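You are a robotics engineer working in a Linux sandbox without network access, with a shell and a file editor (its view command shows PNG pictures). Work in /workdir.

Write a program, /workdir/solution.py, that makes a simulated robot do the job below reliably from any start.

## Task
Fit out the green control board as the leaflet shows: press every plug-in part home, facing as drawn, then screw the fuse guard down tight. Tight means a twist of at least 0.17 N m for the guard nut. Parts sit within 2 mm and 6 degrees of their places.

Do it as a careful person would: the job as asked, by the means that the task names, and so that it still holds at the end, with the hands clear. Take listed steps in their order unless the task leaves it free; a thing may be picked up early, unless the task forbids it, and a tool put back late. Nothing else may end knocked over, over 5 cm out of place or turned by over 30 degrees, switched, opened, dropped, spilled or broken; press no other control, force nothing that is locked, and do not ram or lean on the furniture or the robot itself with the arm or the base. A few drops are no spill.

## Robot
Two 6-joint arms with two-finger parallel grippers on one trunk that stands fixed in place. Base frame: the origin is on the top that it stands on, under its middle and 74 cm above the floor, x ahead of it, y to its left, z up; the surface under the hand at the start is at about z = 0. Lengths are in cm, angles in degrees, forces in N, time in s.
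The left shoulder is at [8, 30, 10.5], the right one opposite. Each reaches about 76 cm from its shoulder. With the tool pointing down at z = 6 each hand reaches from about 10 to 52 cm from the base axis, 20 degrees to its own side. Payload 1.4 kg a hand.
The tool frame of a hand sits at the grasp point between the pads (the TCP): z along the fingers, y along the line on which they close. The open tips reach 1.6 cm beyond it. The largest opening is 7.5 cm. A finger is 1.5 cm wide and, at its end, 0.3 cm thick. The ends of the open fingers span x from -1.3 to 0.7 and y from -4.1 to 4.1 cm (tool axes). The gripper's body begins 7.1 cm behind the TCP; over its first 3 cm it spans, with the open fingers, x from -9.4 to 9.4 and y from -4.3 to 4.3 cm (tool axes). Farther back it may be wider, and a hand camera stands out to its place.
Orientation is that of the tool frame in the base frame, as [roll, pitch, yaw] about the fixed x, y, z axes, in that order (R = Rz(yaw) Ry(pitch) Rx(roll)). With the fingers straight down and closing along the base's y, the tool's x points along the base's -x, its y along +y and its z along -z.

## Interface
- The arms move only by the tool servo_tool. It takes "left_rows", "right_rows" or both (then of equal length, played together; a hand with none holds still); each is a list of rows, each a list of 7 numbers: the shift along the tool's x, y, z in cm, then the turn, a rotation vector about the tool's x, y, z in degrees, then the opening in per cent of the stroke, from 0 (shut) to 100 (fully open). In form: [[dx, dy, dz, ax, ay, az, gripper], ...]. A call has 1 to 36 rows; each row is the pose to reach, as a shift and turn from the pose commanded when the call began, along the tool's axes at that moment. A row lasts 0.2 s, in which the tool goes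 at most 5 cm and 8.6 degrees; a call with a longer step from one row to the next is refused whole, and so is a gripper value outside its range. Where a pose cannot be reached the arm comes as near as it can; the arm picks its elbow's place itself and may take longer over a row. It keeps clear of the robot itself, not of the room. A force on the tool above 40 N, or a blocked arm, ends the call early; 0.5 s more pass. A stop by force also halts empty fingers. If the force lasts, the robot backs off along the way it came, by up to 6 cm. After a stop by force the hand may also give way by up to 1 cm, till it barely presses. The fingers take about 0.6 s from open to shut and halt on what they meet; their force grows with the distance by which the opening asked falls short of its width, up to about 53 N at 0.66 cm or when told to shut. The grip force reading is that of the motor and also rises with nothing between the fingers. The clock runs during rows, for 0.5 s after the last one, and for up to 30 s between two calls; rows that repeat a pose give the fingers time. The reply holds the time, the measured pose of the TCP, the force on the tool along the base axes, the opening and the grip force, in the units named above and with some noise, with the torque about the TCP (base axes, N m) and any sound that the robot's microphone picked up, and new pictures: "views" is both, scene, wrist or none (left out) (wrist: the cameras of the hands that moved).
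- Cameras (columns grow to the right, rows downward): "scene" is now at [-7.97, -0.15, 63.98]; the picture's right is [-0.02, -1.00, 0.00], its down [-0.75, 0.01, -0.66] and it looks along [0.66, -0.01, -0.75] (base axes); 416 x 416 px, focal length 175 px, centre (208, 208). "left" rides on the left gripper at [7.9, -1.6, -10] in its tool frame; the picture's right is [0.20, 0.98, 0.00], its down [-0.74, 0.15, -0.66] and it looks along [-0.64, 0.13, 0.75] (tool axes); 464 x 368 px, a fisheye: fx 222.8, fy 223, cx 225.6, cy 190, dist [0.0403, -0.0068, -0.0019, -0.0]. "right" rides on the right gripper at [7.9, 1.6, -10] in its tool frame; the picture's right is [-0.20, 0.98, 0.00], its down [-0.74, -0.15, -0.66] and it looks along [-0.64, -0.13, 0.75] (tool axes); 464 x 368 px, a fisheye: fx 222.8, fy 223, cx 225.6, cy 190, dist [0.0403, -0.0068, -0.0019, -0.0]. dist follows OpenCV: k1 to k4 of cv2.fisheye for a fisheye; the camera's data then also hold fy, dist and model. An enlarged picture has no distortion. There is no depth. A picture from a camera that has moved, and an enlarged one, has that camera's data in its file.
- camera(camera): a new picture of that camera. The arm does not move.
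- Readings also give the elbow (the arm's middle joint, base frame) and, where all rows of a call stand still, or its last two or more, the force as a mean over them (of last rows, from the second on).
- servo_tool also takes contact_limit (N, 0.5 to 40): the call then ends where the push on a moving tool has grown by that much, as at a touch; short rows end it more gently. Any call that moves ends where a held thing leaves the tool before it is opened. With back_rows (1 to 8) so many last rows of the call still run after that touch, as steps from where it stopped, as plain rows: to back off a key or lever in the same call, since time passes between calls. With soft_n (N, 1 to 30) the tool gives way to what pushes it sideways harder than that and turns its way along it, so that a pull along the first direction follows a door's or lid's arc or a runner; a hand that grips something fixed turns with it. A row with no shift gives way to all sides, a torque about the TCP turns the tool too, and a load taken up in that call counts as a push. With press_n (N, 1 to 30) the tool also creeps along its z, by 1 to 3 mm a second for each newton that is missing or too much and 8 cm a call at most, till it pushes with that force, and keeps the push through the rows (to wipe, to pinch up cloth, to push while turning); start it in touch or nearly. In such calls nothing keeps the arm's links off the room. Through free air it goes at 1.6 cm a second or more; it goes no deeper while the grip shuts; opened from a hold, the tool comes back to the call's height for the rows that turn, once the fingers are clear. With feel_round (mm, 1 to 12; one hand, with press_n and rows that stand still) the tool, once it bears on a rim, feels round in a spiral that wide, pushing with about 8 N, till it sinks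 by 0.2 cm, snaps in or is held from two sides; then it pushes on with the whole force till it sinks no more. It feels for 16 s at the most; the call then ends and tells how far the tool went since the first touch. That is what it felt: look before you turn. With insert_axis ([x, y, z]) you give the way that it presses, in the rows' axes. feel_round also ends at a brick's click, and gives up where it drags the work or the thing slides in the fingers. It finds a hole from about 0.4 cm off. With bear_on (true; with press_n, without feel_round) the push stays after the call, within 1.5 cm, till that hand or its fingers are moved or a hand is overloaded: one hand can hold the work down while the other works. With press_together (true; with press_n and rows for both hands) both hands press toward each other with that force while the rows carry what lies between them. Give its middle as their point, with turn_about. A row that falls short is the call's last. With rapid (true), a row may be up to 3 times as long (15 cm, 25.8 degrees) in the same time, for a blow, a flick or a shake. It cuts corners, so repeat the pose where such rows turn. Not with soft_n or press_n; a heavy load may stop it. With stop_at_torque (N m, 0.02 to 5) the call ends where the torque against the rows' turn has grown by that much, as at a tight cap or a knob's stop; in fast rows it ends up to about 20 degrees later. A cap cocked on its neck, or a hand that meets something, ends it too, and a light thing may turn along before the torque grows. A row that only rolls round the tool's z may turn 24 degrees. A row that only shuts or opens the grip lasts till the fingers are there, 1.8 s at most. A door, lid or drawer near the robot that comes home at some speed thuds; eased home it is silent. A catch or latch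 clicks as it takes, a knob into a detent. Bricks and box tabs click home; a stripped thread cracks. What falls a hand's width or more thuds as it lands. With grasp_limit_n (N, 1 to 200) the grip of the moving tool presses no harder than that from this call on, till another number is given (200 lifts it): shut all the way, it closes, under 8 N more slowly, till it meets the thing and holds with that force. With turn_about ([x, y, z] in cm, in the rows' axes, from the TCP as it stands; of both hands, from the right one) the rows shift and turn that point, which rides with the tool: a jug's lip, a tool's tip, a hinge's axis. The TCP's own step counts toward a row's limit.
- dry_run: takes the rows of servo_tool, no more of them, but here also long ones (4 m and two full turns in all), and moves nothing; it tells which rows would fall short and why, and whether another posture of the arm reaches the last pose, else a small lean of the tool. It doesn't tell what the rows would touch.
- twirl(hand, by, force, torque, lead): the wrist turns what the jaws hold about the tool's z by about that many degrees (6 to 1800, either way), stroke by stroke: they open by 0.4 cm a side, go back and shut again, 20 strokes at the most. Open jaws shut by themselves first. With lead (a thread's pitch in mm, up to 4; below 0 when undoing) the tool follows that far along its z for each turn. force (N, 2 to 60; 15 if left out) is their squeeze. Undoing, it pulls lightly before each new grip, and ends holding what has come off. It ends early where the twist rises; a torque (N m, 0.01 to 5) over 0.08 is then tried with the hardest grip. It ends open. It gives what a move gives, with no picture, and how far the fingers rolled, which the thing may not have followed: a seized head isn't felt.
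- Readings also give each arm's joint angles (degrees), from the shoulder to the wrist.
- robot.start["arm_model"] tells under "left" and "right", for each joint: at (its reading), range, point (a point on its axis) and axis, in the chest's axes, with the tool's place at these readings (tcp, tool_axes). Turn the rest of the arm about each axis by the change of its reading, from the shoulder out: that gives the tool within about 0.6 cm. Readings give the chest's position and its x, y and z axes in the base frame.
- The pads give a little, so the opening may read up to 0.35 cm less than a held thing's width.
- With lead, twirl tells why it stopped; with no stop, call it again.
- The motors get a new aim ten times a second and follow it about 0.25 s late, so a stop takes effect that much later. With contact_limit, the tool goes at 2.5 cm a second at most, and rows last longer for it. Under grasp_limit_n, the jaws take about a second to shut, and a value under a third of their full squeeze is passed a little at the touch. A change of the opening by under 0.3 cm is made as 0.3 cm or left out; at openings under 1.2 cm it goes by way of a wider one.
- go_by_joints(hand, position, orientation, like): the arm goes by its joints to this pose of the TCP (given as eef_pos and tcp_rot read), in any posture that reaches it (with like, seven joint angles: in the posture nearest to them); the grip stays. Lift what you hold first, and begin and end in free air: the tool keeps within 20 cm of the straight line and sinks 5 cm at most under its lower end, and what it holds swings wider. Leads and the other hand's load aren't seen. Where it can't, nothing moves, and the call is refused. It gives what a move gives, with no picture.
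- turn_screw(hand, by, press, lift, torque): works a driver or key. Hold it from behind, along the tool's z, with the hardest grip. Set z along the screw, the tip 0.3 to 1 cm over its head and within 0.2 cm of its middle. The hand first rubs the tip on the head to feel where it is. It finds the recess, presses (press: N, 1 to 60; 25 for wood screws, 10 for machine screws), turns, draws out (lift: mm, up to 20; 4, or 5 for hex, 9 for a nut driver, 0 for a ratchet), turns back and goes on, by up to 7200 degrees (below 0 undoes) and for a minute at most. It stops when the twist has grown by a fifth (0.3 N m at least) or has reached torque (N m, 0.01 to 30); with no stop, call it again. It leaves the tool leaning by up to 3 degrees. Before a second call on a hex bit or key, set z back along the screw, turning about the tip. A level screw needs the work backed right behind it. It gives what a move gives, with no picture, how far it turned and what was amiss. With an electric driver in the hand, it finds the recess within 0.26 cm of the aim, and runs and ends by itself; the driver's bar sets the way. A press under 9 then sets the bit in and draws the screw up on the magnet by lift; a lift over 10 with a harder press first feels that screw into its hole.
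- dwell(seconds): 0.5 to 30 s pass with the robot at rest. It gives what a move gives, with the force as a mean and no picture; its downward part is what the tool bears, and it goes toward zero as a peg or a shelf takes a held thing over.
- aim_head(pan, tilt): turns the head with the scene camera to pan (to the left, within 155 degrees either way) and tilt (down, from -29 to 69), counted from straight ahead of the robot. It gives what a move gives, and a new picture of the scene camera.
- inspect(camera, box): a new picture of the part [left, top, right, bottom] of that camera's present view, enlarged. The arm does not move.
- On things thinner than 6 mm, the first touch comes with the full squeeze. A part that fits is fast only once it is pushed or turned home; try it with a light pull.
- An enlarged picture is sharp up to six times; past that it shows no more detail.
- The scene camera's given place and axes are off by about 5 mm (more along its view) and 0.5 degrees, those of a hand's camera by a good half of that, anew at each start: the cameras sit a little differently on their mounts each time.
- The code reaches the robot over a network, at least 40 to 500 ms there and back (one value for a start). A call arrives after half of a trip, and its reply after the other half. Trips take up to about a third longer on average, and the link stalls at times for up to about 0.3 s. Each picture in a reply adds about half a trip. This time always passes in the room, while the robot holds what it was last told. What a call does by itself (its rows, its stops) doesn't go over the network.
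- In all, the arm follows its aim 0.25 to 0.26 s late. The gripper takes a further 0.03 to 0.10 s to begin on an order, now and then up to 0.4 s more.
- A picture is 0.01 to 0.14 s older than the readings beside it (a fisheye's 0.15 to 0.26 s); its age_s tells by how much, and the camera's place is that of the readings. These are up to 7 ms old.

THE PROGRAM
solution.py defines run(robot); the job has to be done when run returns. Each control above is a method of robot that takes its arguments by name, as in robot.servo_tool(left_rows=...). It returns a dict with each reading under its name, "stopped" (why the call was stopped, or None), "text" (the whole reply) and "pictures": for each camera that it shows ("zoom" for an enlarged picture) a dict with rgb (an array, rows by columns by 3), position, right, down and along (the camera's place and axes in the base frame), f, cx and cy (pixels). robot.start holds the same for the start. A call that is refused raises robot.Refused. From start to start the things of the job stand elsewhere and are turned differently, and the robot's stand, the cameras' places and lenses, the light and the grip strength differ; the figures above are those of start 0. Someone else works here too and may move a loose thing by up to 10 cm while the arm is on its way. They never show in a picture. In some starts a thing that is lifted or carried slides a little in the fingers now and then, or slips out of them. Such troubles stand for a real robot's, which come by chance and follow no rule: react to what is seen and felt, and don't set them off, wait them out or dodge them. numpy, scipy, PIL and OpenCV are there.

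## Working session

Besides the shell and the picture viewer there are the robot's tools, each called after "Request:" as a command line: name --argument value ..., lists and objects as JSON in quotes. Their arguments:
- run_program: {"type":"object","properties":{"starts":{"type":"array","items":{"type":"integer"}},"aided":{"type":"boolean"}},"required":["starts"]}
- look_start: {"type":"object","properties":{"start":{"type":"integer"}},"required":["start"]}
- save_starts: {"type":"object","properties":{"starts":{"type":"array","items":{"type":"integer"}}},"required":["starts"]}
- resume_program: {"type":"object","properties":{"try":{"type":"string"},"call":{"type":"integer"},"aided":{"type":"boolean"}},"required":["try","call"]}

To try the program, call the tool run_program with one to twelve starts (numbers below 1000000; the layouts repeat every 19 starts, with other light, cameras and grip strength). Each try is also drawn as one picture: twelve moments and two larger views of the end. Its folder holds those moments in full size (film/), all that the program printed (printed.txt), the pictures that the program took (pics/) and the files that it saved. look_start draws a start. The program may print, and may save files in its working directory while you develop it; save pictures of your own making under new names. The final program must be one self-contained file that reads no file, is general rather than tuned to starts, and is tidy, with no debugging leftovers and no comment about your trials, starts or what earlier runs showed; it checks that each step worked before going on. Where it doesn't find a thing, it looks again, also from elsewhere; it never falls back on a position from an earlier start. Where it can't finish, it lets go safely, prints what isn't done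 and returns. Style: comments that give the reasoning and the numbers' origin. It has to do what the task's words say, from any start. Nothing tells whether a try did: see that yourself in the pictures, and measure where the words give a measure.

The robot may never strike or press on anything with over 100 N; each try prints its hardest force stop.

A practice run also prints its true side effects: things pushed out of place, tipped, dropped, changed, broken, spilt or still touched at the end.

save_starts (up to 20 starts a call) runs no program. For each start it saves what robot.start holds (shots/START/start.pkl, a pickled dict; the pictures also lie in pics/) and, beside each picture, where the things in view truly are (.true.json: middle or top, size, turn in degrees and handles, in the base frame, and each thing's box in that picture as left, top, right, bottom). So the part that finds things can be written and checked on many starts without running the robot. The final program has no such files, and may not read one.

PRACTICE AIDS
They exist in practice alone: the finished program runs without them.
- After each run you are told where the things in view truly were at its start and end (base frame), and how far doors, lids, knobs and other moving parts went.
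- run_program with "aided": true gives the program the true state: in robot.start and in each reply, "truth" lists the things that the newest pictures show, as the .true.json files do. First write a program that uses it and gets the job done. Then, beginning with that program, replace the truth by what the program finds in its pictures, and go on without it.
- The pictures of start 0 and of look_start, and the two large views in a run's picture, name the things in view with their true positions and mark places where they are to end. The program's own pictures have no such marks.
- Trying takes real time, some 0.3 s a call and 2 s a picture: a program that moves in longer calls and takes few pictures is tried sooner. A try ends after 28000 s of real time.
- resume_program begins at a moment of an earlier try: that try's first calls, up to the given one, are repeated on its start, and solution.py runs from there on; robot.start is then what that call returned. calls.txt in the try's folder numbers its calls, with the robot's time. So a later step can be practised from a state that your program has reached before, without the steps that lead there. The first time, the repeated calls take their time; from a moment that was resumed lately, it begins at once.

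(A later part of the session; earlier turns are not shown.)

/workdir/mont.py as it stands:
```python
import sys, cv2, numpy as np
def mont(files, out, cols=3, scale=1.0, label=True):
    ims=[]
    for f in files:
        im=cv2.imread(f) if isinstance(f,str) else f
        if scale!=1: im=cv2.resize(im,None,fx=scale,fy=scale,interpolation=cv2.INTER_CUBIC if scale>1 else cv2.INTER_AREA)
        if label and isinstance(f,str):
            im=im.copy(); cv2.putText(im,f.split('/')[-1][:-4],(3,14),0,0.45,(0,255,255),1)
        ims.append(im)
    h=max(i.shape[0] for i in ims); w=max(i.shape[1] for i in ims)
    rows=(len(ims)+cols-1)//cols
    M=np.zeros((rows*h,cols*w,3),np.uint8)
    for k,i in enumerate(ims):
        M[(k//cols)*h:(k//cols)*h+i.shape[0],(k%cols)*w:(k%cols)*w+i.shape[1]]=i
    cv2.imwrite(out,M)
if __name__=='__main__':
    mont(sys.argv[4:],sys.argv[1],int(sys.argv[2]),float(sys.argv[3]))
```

View /workdir/tmp/a.png

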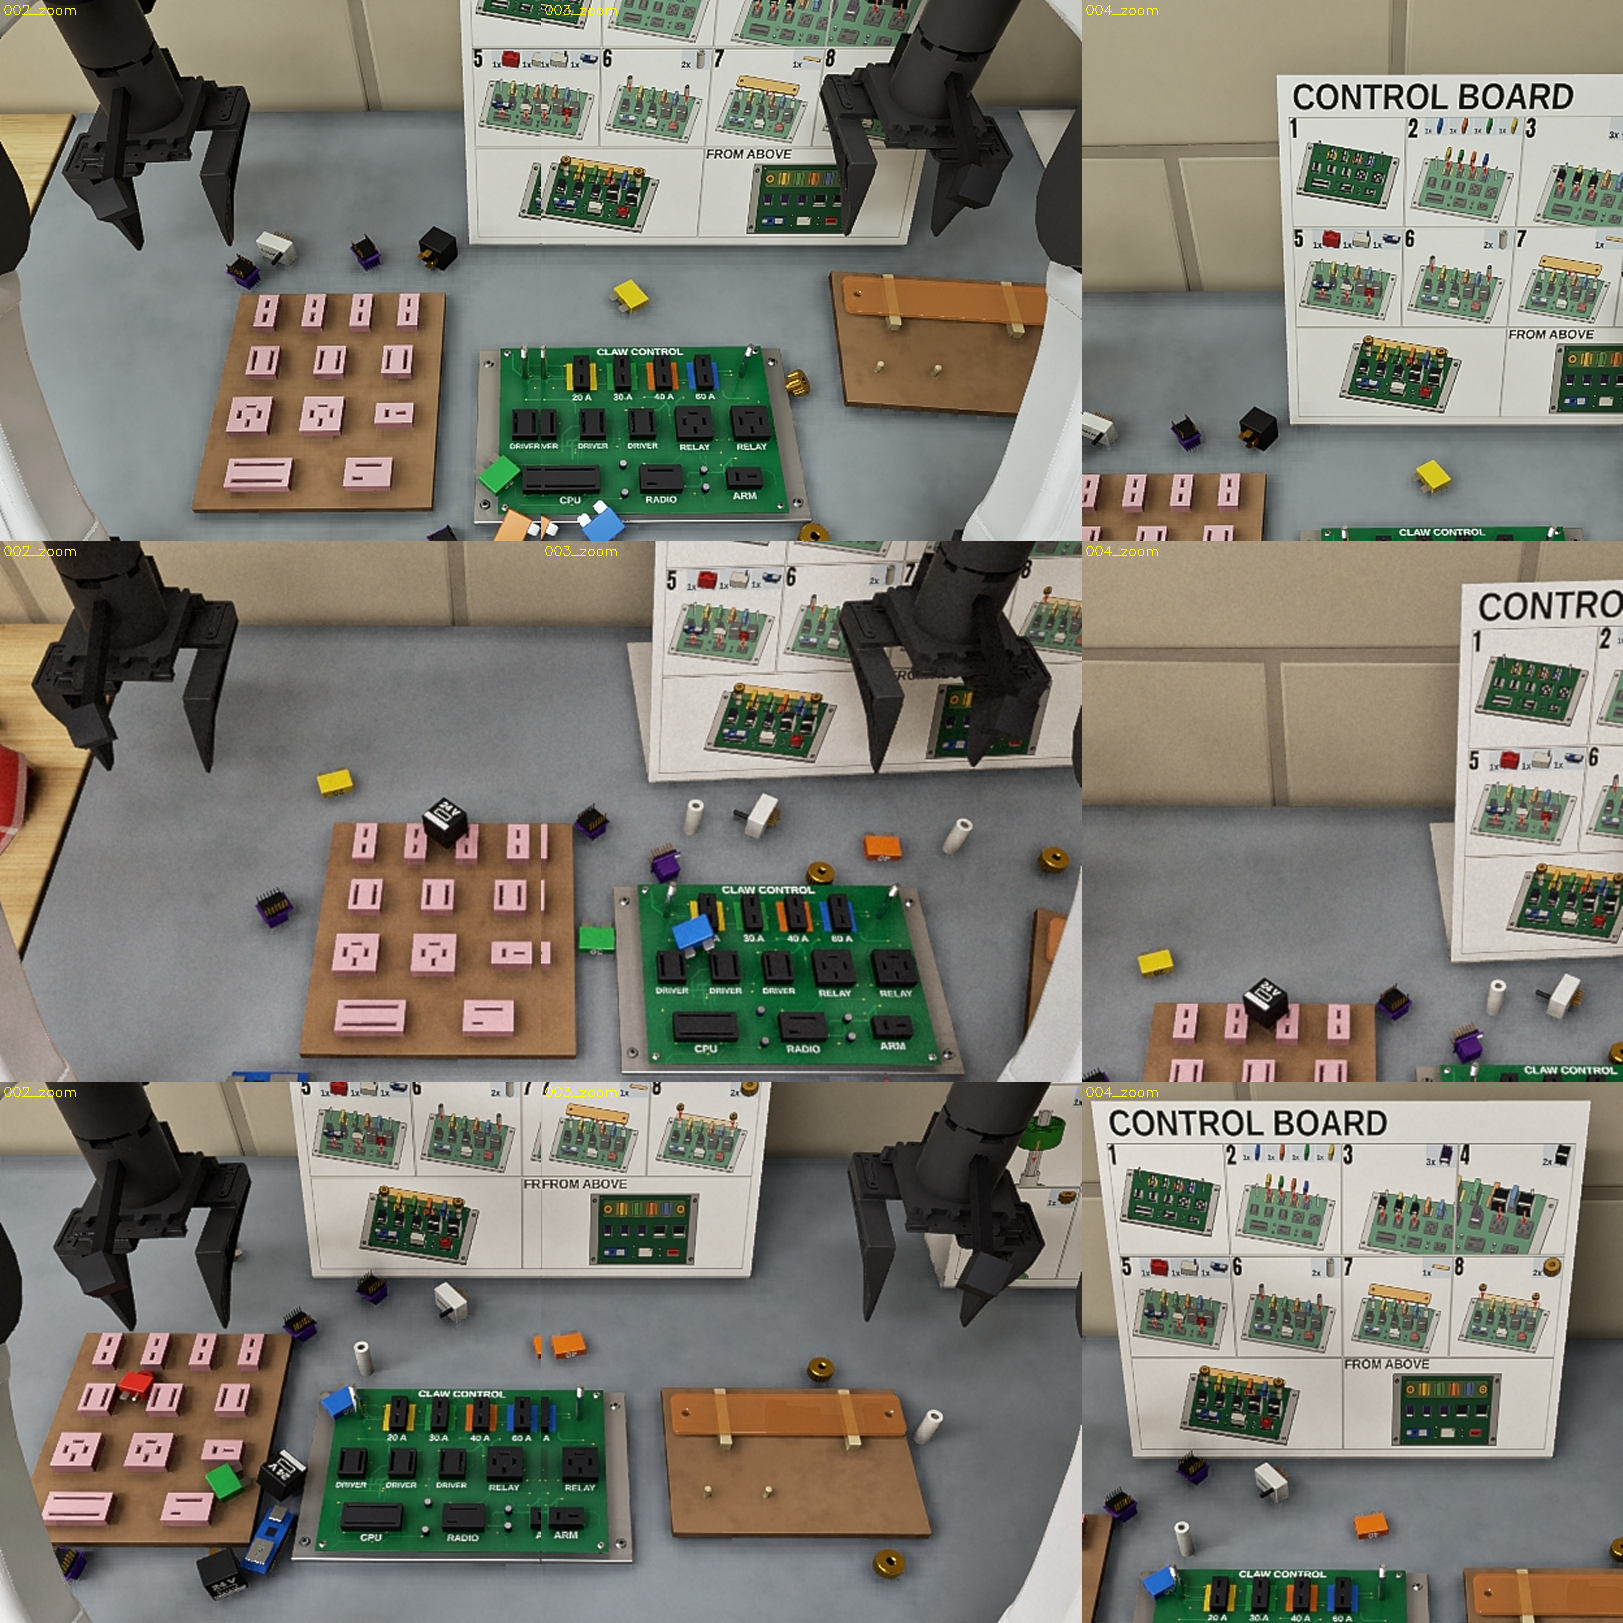

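```bash
mkdir -p /workdir/dev; cd /workdir
cat > dev/base.py <<'EOF'
import numpy as np, cv2, pickle, os, time
from scipy.spatial.transform import Rotation as Rot
def rv(v): return cv2.Rodrigues(np.asarray(v,float))[0]
def logR(R): return Rot.from_matrix(R).as_rotvec()
def pose(R=None,t=(0,0,0)):
    T=np.eye(4)
    if R is not None: T[:3,:3]=R
    T[:3,3]=t; return T
def inv(T):
    return pose(T[:3,:3].T,-T[:3,:3].T@T[:3,3])
def rpy(a): return Rot.from_euler('xyz',a,degrees=True).as_matrix()
def Rx(a): return rv([np.radians(a),0,0])
def Ry(a): return rv([0,np.radians(a),0])
def Rz(a): return rv([0,0,np.radians(a)])
def unit(v): v=np.asarray(v,float); return v/np.linalg.norm(v)
def tool(r,h): return pose(rpy(r[h+'_tcp_rot']),r[h+'_eef_pos'])
def campose(p): return pose(np.array([p['right'],p['down'],p['along']],float).T,p['position'])
DOWN=np.diag([-1.,1,-1])
def cam_in_tool(h):
    s=1 if h=='left' else -1
    R=np.array([[.2*s,.98,0],[-.74,.15*s,-.66],[-.64,.13*s,.75]]).T
    u,_,v=np.linalg.svd(R)
    return pose(u@v,[7.9,-1.6*s,-10])
# analytic IK (nominal)
L1=26.4; L2=25.22; L3=7.4; WOFF=np.array([4.35,0,16.64])
def ik(T,h):
    s=1 if h=='left' else -1
    R=T[:3,:3]; W=T[:3,3]-R@WOFF-np.array([6,30*s,10.48])
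    a1=np.arctan2(W[1],W[0]); e=np.array([np.cos(a1),np.sin(a1),0]); n=np.array([-e[1],e[0],0])
    a=R[:,2]; q5=np.arcsin(np.clip(a@n,-1,1)); d=unit(a-(a@n)*n)
    P=W-L3*d; r=P@e-2; z=P[2]; D=np.hypot(r,z)
    c=(D*D-L1*L1-L2*L2)/(2*L1*L2)
    if abs(c)>1: return None
    el=np.arccos(c); sh=np.arctan2(r,z)-np.arctan2(L2*np.sin(el),L1+L2*np.cos(el))
    q4=np.arctan2(d@e,d[2])-sh-el; q4=(q4+np.pi)%(2*np.pi)-np.pi
    x0=np.cross(n,d); y0=np.cross(a,x0)
    q6=np.arctan2(R[:,0]@y0,R[:,0]@x0)
    return np.degrees([a1,sh,el,q4,q5,q6])
class Bot:
    def __init__(s,robot):
        s.robot=robot; s.r=robot.start; s.grip={'left':100,'right':100}; s.n=0; s.log=[]
    def call(s,name,**k):
        r=getattr(s.robot,name)(**k)
        if 'left_eef_pos' in r: s.r=r
        return r
    def T(s,h): return tool(s.r,h)
    def rows(s,h,Tg,step=3.0,turn=7.0,nmin=2):
        D=inv(s.T(h))@Tg; t=D[:3,3]; w=np.degrees(logR(D[:3,:3]))
        n=int(max(nmin,np.ceil(np.linalg.norm(t)/step),np.ceil(np.linalg.norm(w)/turn)))
        return [list(t*i/n)+list(w*i/n)+[s.grip[h]] for i in range(1,n+1)]
    def move(s,h,Tg,**k):
        return s.call('servo_tool',**{h+'_rows':s.rows(h,Tg)},**k)
    def joints(s,h,Tg):
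        return s.call('go_by_joints',hand=h,position=list(Tg[:3,3]),orientation=list(Rot.from_matrix(Tg[:3,:3]).as_euler('xyz',degrees=True)))
    def snap(s,cam,box=None,tag=''):
        r=s.robot.camera(camera=cam) if box is None else s.robot.inspect(camera=cam,box=[float(b) for b in box])
        p=dict(r['pictures'][cam if box is None else 'zoom']); p['cam']=cam; p['tag']=tag; p['box']=box
        p['read']={k:v for k,v in s.r.items() if k not in('pictures','text')}
        s.n+=1; pickle.dump(p,open(f'p{s.n:03d}.pkl','wb')); return p
def fish(pc,f=222.8,cx=225.6,cy=190,k=(0.0403,-0.0068,-0.0019,0)):
    r=np.hypot(pc[0],pc[1]); th=np.arctan2(r,pc[2]); d=th*(1+k[0]*th**2+k[1]*th**4+k[2]*th**6)
    return np.array([cx+f*d*pc[0]/r,cy+f*d*pc[1]/r])
EOF
python3 - <<'EOF'
import sys; sys.path.insert(0,'/workdir/dev')
from base import *
for k in (0,5,9):
    d=pickle.load(open(f'/workdir/shots/{k}/start.pkl','rb'))
    for h in('left','right'):
        print(h,ik(tool(d,h),h).round(2),d[h+'_joint angles'],d['chest position'])
        p=d['pictures'][h]; print((inv(tool(d,h))@campose(p)).round(3)[:3].ravel(),p['f'],p['fy'],p['cx'],p['cy'],p['dist'])
for k in range(19):
    d=pickle.load(open(f'/workdir/shots/{k}/start.pkl','rb'))
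    p=d['pictures']['scene']; print(k,p['position'],p['f'],d['head pan, tilt'],d['chest position'],d['left_eef_pos'],d['pictures']['left']['f'],d['pictures']['right']['f'],d['pictures']['left']['cx'])
EOF
```

```text
left [-0.64 24.84 62.56 92.38 -1.   -1.24] [0.6, 24.9, 0.0, 76.3, 78.6, 89.0, 1.2] [-0.0, 0.01, 10.48]
[ 2.0100e-01 -7.4000e-01 -6.4200e-01  7.9900e+00  9.8000e-01  1.5300e-01
  1.3100e-01 -1.6220e+00  1.0000e-03 -6.5500e-01  7.5500e-01 -1.0091e+01] 222.8 223.0 225.6 190.0 [ 0.0403 -0.0068 -0.0019 -0.    ]
right [ 0.55 25.37 60.15 94.77  0.9   0.95] [0.5, 25.5, 0.0, 73.8, 81.0, 89.1, 0.9] [-0.0, 0.01, 10.48]
[-2.030e-01 -7.400e-01 -6.410e-01  7.873e+00  9.790e-01 -1.530e-01
 -1.340e-01  1.583e+00  1.000e-03 -6.550e-01  7.550e-01 -9.995e+00] 222.8 223.0 225.6 190.0 [ 0.0403 -0.0068 -0.0019 -0.    ]
left [-0.59 24.66 64.76 90.46 -0.9  -1.19] [0.6, 24.8, 0.0, 78.4, 76.7, 89.1, 1.2] [-0.02, -0.01, 10.51]
[  0.202  -0.738  -0.644   7.747   0.979   0.153   0.133  -1.568   0.
  -0.657   0.754 -10.12 ] 222.8 223.0 225.6 190.0 [ 0.0403 -0.0068 -0.0019 -0.    ]
right [ 0.69 25.22 60.19 94.57  1.    0.89] [0.7, 25.4, 0.0, 73.9, 80.8, 89.0, 0.9] [-0.02, -0.01, 10.51]
[-2.030e-01 -7.380e-01 -6.440e-01  7.885e+00  9.790e-01 -1.540e-01
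 -1.330e-01  1.647e+00 -1.000e-03 -6.570e-01  7.540e-01 -9.993e+00] 222.8 223.0 225.6 190.0 [ 0.0403 -0.0068 -0.0019 -0.    ]
left [-0.55 24.72 62.63 92.53 -1.   -1.15] [0.5, 24.8, 0.0, 76.3, 78.7, 89.0, 1.1] [0.01, 0.0, 10.48]
[ 2.0200e-01 -7.3900e-01 -6.4300e-01  7.7270e+00  9.7900e-01  1.5300e-01
  1.3200e-01 -1.5550e+00  1.0000e-03 -6.5700e-01  7.5400e-01 -1.0088e+01] 222.8 223.0 225.6 190.0 [ 0.0403 -0.0068 -0.0019 -0.    ]
right [ 0.55 25.28 60.29 94.51  1.    0.95] [0.6, 25.5, 0.0, 73.9, 80.7, 89.0, 1.0] [0.01, 0.0, 10.48]
[-2.040e-01 -7.390e-01 -6.420e-01  7.878e+00  9.790e-01 -1.530e-01
 -1.350e-01  1.660e+00  1.000e-03 -6.560e-01  7.540e-01 -9.979e+00] 222.8 223.0 225.6 190.0 [ 0.0403 -0.0068 -0.0019 -0.    ]
0 [-7.97 -0.15 63.98] 174.8 [-1.0, 49.0] [-0.0, 0.01, 10.48] [40.02, 29.24, 11.53] 222.8 222.8 225.6
1 [-10.    -1.48  61.95] 182.6 [-13.9, 65.3] [-0.02, -0.02, 10.49] [40.0, 29.21, 11.54] 222.8 222.8 225.6
2 [-10.15  -1.95  61.94] 196.9 [-18.5, 65.4] [-0.01, 0.0, 10.51] [39.92, 29.27, 11.59] 222.8 222.8 225.6
3 [-8.53  0.59 63.27] 191.4 [4.5, 54.2] [-0.01, -0.0, 10.49] [39.84, 29.22, 11.23] 222.8 222.8 225.6
4 [-9.5   0.45 62.11] 189.9 [3.9, 63.0] [0.01, 0.02, 10.52] [39.99, 29.19, 11.47] 222.8 222.8 225.6
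5 [-8.98 -0.99 62.79] 173.5 [-8.0, 57.9] [-0.02, -0.01, 10.51] [39.93, 29.3, 10.68] 222.8 222.8 225.6
6 [-10.05  -2.15  62.06] 181.8 [-19.9, 64.2] [-0.01, 0.01, 10.51] [39.85, 29.23, 11.48] 222.8 222.8 225.6
7 [-8.29  0.64 63.58] 213.8 [4.8, 51.9] [-0.01, -0.02, 10.5] [39.97, 29.24, 11.52] 222.8 222.8 225.6
8 [-8.97 -1.37 62.89] 171.2 [-11.1, 57.2] [-0.0, -0.01, 10.49] [39.95, 29.23, 11.52] 222.8 222.8 225.6
9 [-8.66 -0.57 63.11] 185.7 [-4.4, 55.4] [0.01, 0.0, 10.48] [39.93, 29.3, 11.58] 222.8 222.8 225.6
10 [-9.03  2.44 63.13] 199.3 [19.3, 55.4] [-0.02, 0.0, 10.49] [18.81, 62.72, 10.86] 222.8 222.8 225.6
11 [-9.76 -0.16 61.99] 164.7 [-1.4, 64.8] [-0.0, -0.01, 10.5] [39.99, 29.22, 11.39] 222.8 222.8 225.6
12 [-9.26 -1.26 62.57] 165.7 [-10.6, 59.9] [0.02, 0.01, 10.5] [39.97, 29.23, 11.61] 222.8 222.8 225.6
13 [-7.68 -0.41 64.47] 155.3 [-2.8, 45.6] [0.01, 0.01, 10.49] [39.85, 29.18, 11.53] 222.8 222.8 225.6
14 [-9.87 -1.24 62.01] 192.8 [-11.5, 64.7] [-0.0, 0.0, 10.5] [40.05, 29.17, 11.55] 222.8 222.8 225.6
15 [-8.62 -0.84 63.19] 189.2 [-6.5, 54.9] [0.02, 0.01, 10.5] [39.85, 29.34, 11.62] 222.8 222.8 225.6
16 [-9.66 -2.74 62.61] 211.8 [-23.4, 59.5] [0.01, -0.01, 10.49] [39.87, 29.13, 11.45] 222.8 222.8 225.6
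17 [-8.99  0.1  62.72] 186.1 [0.8, 58.6] [0.01, 0.0, 10.5] [39.88, 29.23, 11.46] 222.8 222.8 225.6
18 [-8.54 -0.32 63.24] 208.6 [-2.4, 54.5] [-0.01, -0.01, 10.5] [39.94, 29.28, 11.47] 222.8 222.8 225.6
```

```bash
cd /workdir; cat >> dev/base.py <<'EOF'
def okq(q): return q is not None and -74<q[3]<100 and abs(q[4])<85 and abs(q[5])<115 and -86<q[1]<115 and -8<q[2]<158
def boxat(s,h,P,half):
    C=s.T(h)@cam_in_tool(h); pc=inv(C)@np.r_[P,1]; u=fish(pc[:3]); w=222.8*np.arctan(half/np.linalg.norm(pc[:3]))
    w=max(w,464/12)
    return [u[0]-w,u[1]-w,u[0]+w,u[1]+w]
Bot.boxat=boxat
def radial(h,p,roll=0,out=0,side=0):
    s=1 if h=='left' else -1
    a=np.degrees(np.arctan2(p[1]-30*s,p[0]-6))
    return pose(Rz(a)@Ry(-out)@Rx(side)@Rz(roll)@DOWN,p)
EOF
cat > solution.py <<'EOF'
import sys; sys.path.insert(0,'/workdir/dev')
from base import *
def run(robot):
    b=Bot(robot)
    B=np.array([30,-4,1.5])
    def view(h,T,targets):
        q=ik(T,h)
        if not okq(q): print('skip',h,T[:3,3],q); return
        r=b.move(h,T); r=b.call('dwell',seconds=0.5)
        print(h,np.round(T[:3,3],1),r[h+'_eef_pos'],r[h+'_wrist_force'],r['stopped'],r['clock'])
        for P,half in targets:
            try: b.snap(h,b.boxat(h,P,half),tag='board')
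            except robot.Refused as e: print('ref',e)
    quad=[(B+[dx,dy,0],5) for dx in(-4.5,4.5) for dy in (-7.5,0,7.5)]
    for h,s in(('left',1),('right',-1)):
        b.move(h,radial(h,[30,25*s,16]))
        view(h,pose(DOWN,[32,-4,12]),[(B,14)]+quad)
        view(h,radial(h,[30,-4,11]),[(B,14)]+quad)
        view(h,pose(Rz(-90*s)@DOWN,[30,-4,10]),[(B,14)]+quad)
        view(h,pose(Rz(-150*s)@DOWN,[30,-2,10]),[(B,14)])
        view(h,pose(Rz(-90*s)@DOWN,[30,6*s-4,8]),[(B,14)]+quad)
        view(h,pose(DOWN,[26,-4,8]),[(B,14)]+quad)
        view(h,pose(Rz(20*s)@DOWN,[26,-4+5*s,12]),[(B,14)])
        view(h,radial(h,[30,-4,14],out=20),[(B,14)])
        view(h,radial(h,[30,-4,14],side=20),[(B,14)])
        view(h,radial(h,[30,-4,14],side=-20),[(B,14)])
        b.snap(h)
        b.move(h,radial(h,[30,25*s,16]))
        b.move(h,radial(h,[25,45*s,16]))
    print('done')
EOF
```

```text
(no output)
```

Request:
run_program --starts '[0]'

```text
start 0: the program ran to its end; ended at 88 s after 89 calls; force stops 0; side effects: none; picture: runs/005_start0/film.png
truly, at the start (base frame, cm): white standoff middle [26.8, -15.4, 2.3], turned -126.0 degrees; white standoff middle [22.6, -35.7, 1.7], turned 45.0 degrees; fuse guard middle [36.6, -30.4, 2.3], turned -90.0 degrees; yellow fuse middle [51.9, 21.3, 0.5], turned 101.0 degrees; green fuse middle [41.6, 41.1, 0.5], turned 111.0 degrees; orange fuse middle [48.4, -11.3, 0.5], turned -171.0 degrees; blue fuse middle [43.6, 9.9, 0.5], turned 146.0 degrees; driver module middle [48.0, 30.3, 1.3], turned -1.0 degrees; driver module middle [25.8, 38.4, 1.4], turned -159.0 degrees; driver module middle [50.7, 29.2, 1.4], turned -169.0 degrees; cube relay middle [27.7, 35.3, 1.8], turned 89.0 degrees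; cube relay middle [48.7, 12.1, 1.7], turned 96.0 degrees; processor module middle [19.2, 11.9, 1.1], turned 144.0 degrees; radio module middle [42.3, 0.7, 1.1], turned -52.0 degrees; arming plug middle [51.0, -1.1, 0.7], turned 114.0 degrees; guard nut middle [44.3, -23.0, 0.8], turned -16.0 degrees
truly, at the end (base frame, cm): white standoff middle [26.8, -15.4, 2.3], turned -126.0 degrees; white standoff middle [22.6, -35.7, 1.7], turned 45.0 degrees; fuse guard middle [36.6, -30.4, 2.3], turned -90.0 degrees; yellow fuse middle [51.9, 21.3, 0.5], turned 101.0 degrees; green fuse middle [41.6, 41.1, 0.5], turned 111.0 degrees; orange fuse middle [48.4, -11.3, 0.5], turned -171.0 degrees; blue fuse middle [43.6, 9.9, 0.5], turned 146.0 degrees; driver module middle [25.8, 38.4, 1.4], turned -159.0 degrees; driver module middle [50.7, 29.2, 1.4], turned -169.0 degrees; cube relay middle [27.7, 35.3, 1.8], turned 89.0 degrees; cube relay middle [48.7, 12.1, 1.7], turned 96.0 degrees; processor module middle [19.2, 11.9, 1.1], turned 144.0 degrees; radio module middle [42.3, 0.7, 1.1], turned -52.0 degrees; arming plug middle [51.0, -1.1, 0.7], turned 114.0 degrees; guard nut middle [44.3, -23.0, 0.8], turned -16.0 degrees; guard nut middle [21.4, -40.7, 0.8], turned 24.0 degrees
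skip left [32. -4. 12.] [-48.24639862  48.02059294  23.71980631 108.25960074   0.
 -48.24639862]
skip left [30. -4. 11.] [-5.47824070e+01  4.84278177e+01  2.53585095e+01  1.06213673e+02
  0.00000000e+00 -1.23423804e-15]
skip left [30. -4. 10.] [-57.96105554  44.36655183  34.92274474 100.71070343   0.
  32.03894446]
left [30. -2. 10.] [27.76, -0.53, 9.71] [-0.7, 2.5, -1.0] None 7.6
ref -3.3476077146060845 is not a number from 0 to 368
left [30.  2.  8.] [29.82, 1.43, 8.2] [-2.1, 2.2, -1.5] None 11.7
left [26. -4.  8.] [26.88, -4.92, 7.63] [0.7, -1.8, -0.3] None 19.6
left [26.  1. 12.] [26.31, 0.47, 11.67] [1.8, -1.6, 1.0] None 25.4
left [30. -4. 14.] [29.53, -2.12, 13.93] [-1.1, 1.9, -0.9] None 30.1
ref -34.15673859901922 is not a number from 0 to 368
skip left [30. -4. 14.] None
skip left [30. -4. 14.] None
right [32. -4. 12.] [30.56, -4.51, 11.96] [-2.1, -1.1, -1.6] None 41.3
ref -18.369610196918075 is not a number from 0 to 368
right [30. -4. 11.] [29.99, -4.33, 11.35] [-0.5, -1.7, 1.0] None 47.6
ref -9.571412900573478 is not a number from 0 to 368
ref -20.21351496315763 is not a number from 0 to 368
right [30. -4. 10.] [30.4, -3.88, 8.61] [2.8, 2.3, 0.1] None 53.7
ref -14.09221483788788 is not a number from 0 to 368
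ref -35.33394580830648 is not a number from 0 to 368
ref -6.213221154233423 is not a number from 0 to 368
right [30. -2. 10.] [29.88, -2.02, 9.9] [1.3, 1.8, 0.7] None 60.1
ref -30.685185543294352 is not a number from 0 to 368
right [ 30. -10.   8.] [30.26, -9.63, 8.11] [1.9, 1.0, 0.9] None 64.3
right [26. -4.  8.] [26.35, -4.09, 8.44] [1.1, 1.2, -0.1] None 72.2
right [26. -9. 12.] [26.44, -8.34, 11.82] [1.1, 1.1, 0.4] None 77.9
ref -0.17956113098934168 is not a number from 0 to 368
right [30. -4. 14.] [29.24, -5.47, 12.89] [0.5, -0.7, -0.3] None 82.3
ref -31.649902057971175 is not a number from 0 to 368
skip right [30. -4. 14.] [ 39.13933279  31.02688221  50.02247814 101.90484339  19.78945614
  -8.66669897]
skip right [30. -4. 14.] [ 55.4418873   31.02688221  50.02247814 101.90484339 -19.78945614
   8.66669897]
done
```

```bash
cd /workdir; ls runs/005_start0/pics | grep png | tr '\n' ' '; P=runs/005_start0/pics; L=$(ls $P/*zoom.png | sed -n '1,12p'); python3 mont.py tmp/a.png 4 1.0 $L
```

```text
000_left.png 000_right.png 000_scene.png 008_zoom.png 009_zoom.png 010_zoom.png 011_zoom.png 012_zoom.png 013_zoom.png 014_zoom.png 018_zoom.png 019_zoom.png 020_zoom.png 021_zoom.png 022_zoom.png 023_zoom.png 024_zoom.png 028_zoom.png 032_left.png 040_zoom.png 041_zoom.png 042_zoom.png 043_zoom.png 044_zoom.png 045_zoom.png 049_zoom.png 050_zoom.png 051_zoom.png 052_zoom.png 053_zoom.png 057_zoom.png 058_zoom.png 059_zoom.png 060_zoom.png 067_zoom.png 068_zoom.png 069_zoom.png 070_zoom.png 071_zoom.png 072_zoom.png 073_zoom.png 077_zoom.png 078_zoom.png 079_zoom.png 080_zoom.png 081_zoom.png 082_zoom.png 083_zoom.png 090_right.png 
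```

View /workdir/tmp/a.png

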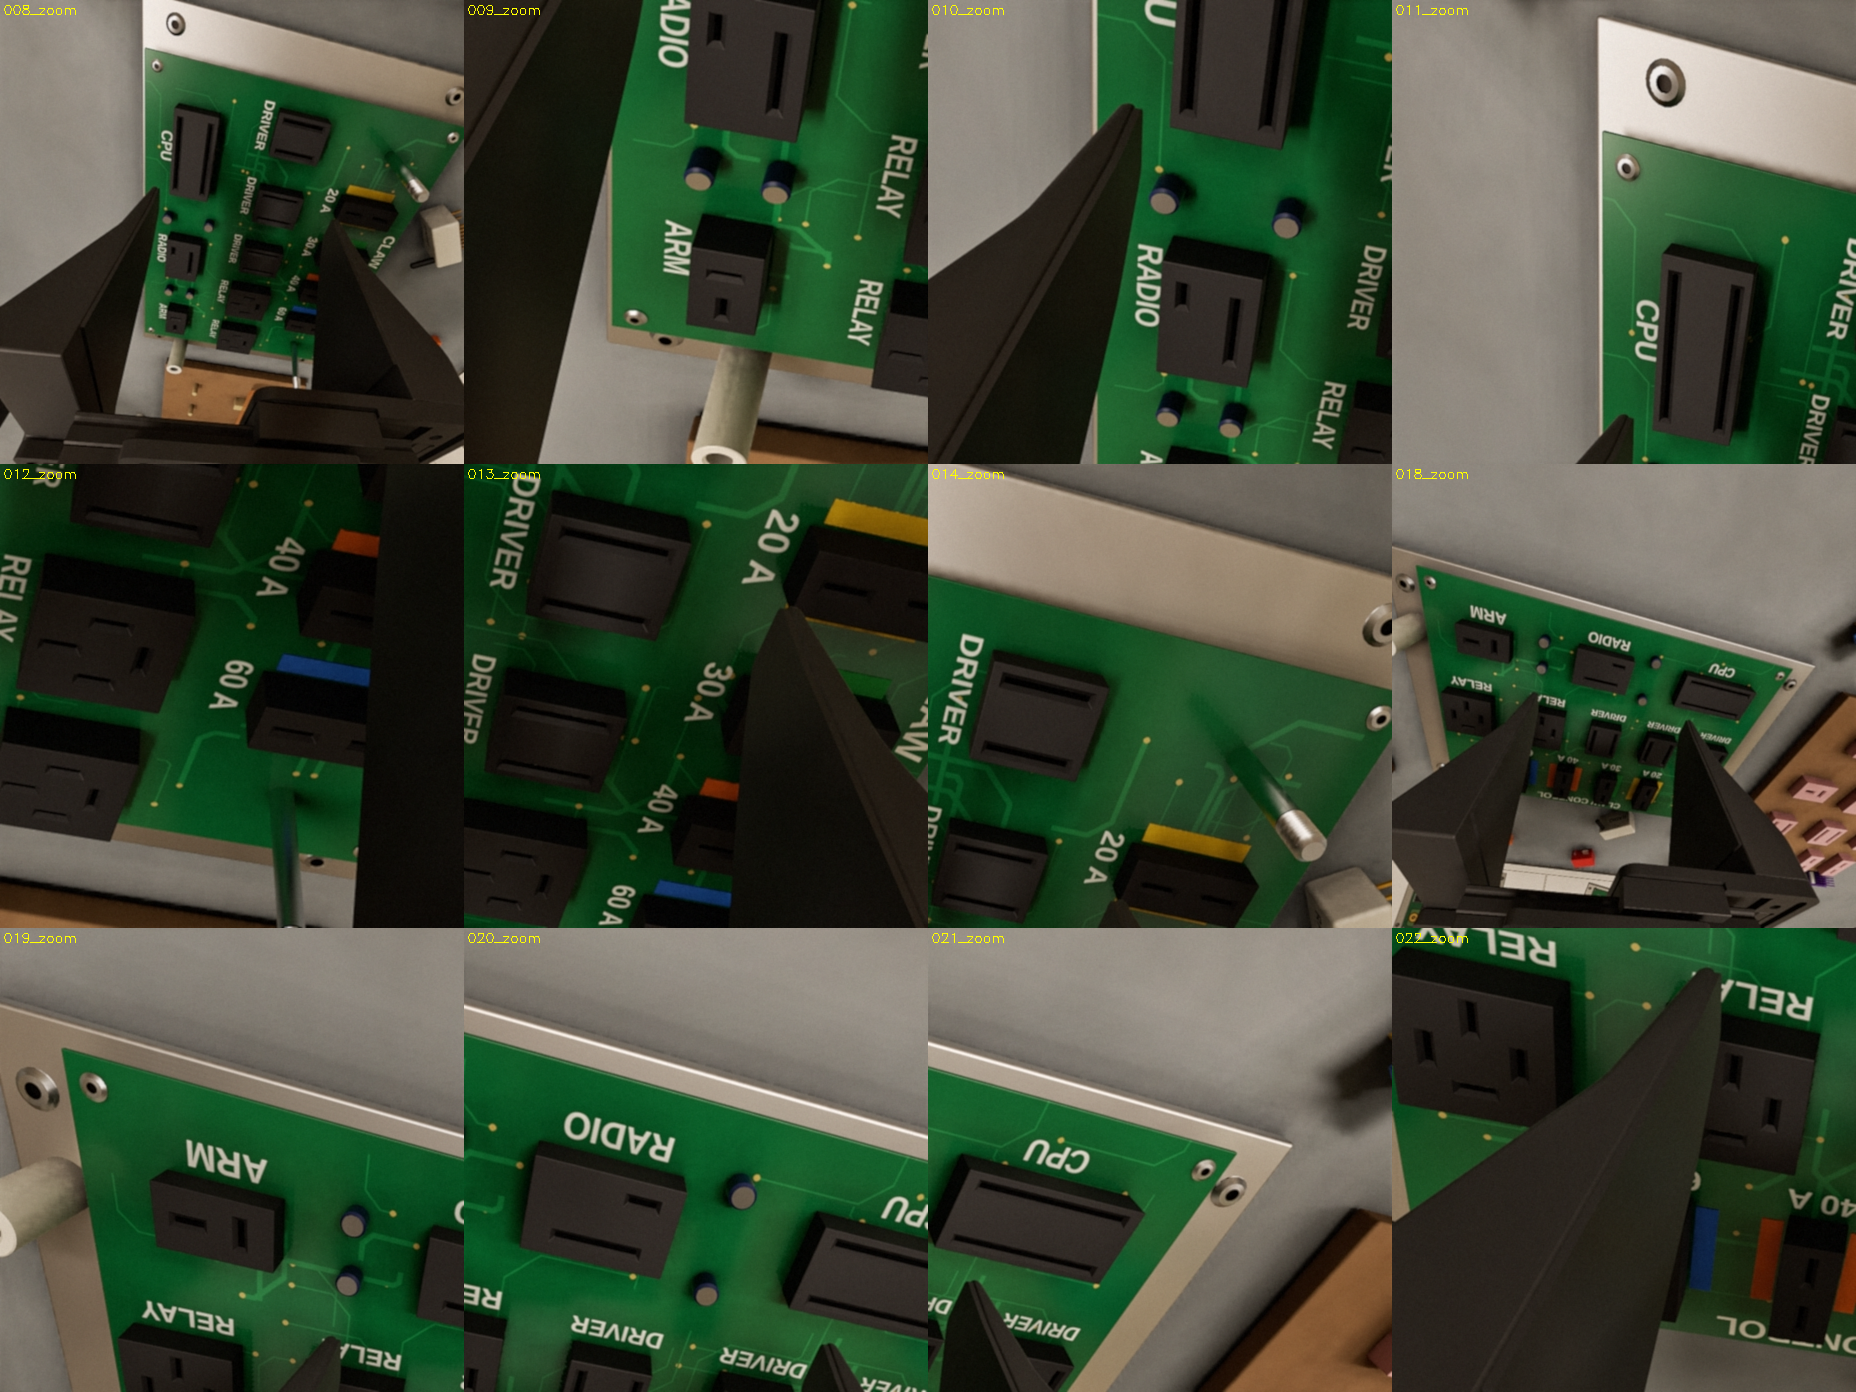

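```bash
cd /workdir; cat >> dev/base.py <<'EOF'
def clipbox(b,W=464,H=368):
    w=b[2]-b[0]; w=min(w,H); cx=np.clip((b[0]+b[2])/2,w/2,W-w/2); cy=np.clip((b[1]+b[3])/2,w/2,H-w/2)
    return [cx-w/2,cy-w/2,cx+w/2,cy+w/2]
def startno(): return int(os.getcwd().split('start')[-1].split('_')[0])
EOF
cat > solution.py <<'EOF'
import sys; sys.path.insert(0,'/workdir/dev')
from base import *
def parts(robot,names):
    b=Bot(robot)
    for t in robot.start['truth']:
        if not any(n in t['name'] for n in names): continue
        P=np.array(t['centre']); h='left' if P[1]>0 else 'right'
        if P[0]>49.5: continue
        for roll in (-85,0,85):
            for out in (0,8,16):
                T=radial(h,P,roll=roll,out=out); T[:3,3]=P+T[:3,:3]@[-1.5,0,0]+[0,0,0]; T[2,3]=max(7.5,P[2]+6)
                if okq(ik(T,h)): break
            else: continue
            b.move(h,T); b.call('dwell',seconds=0.5)
            b.snap(h,clipbox(b.boxat(h,P,3.3)),tag=t['name'])
        T=b.T(h); T[2,3]+=1; 
    return b
def control(robot):
    b=Bot(robot); h='left'
    b.move(h,radial(h,[28,10,9])); b.call('dwell',seconds=1)
    T0=b.T(h)
    def step(rows,name):
        r=b.call('servo_tool',left_rows=[list(x)+[100] for x in rows]); D=inv(T0)@b.T(h)
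        print(name,np.round(D[:3,3],2),np.round(np.degrees(logR(D[:3,:3])),1),r['left_wrist_force'],r['left_joint angles'],r['clock'])
    for ax in range(3):
        for sgn in (1,1,1,1,1,-1,-1,-1,-1,-1,-1,-1,-1,1,1,1):
            v=np.zeros(6); v[ax]=0.1*sgn; step([v],f'ax{ax} {sgn}')
    for ax in (3,4,5):
        for sgn in (1,1,1,-1,-1,-1,-1,-1,1,1):
            v=np.zeros(6); v[ax]=0.7*sgn; step([v],f'ax{ax} {sgn}')
    for i in range(3): step([np.zeros(6)]*3,'rest')
    print(b.r['text'])
def run(robot):
    k=startno()
    if k==0: parts(robot,['standoff','orange','blue','driver','relay','processor','radio','nut'])
    if k==1: parts(robot,['yellow','driver','relay','processor','radio','plug','nut'])
    if k==12: parts(robot,['driver','processor','radio','plug'])
    if k==19: control(robot)
    print('.\n'*300)
EOF
```

```text
(no output)
```

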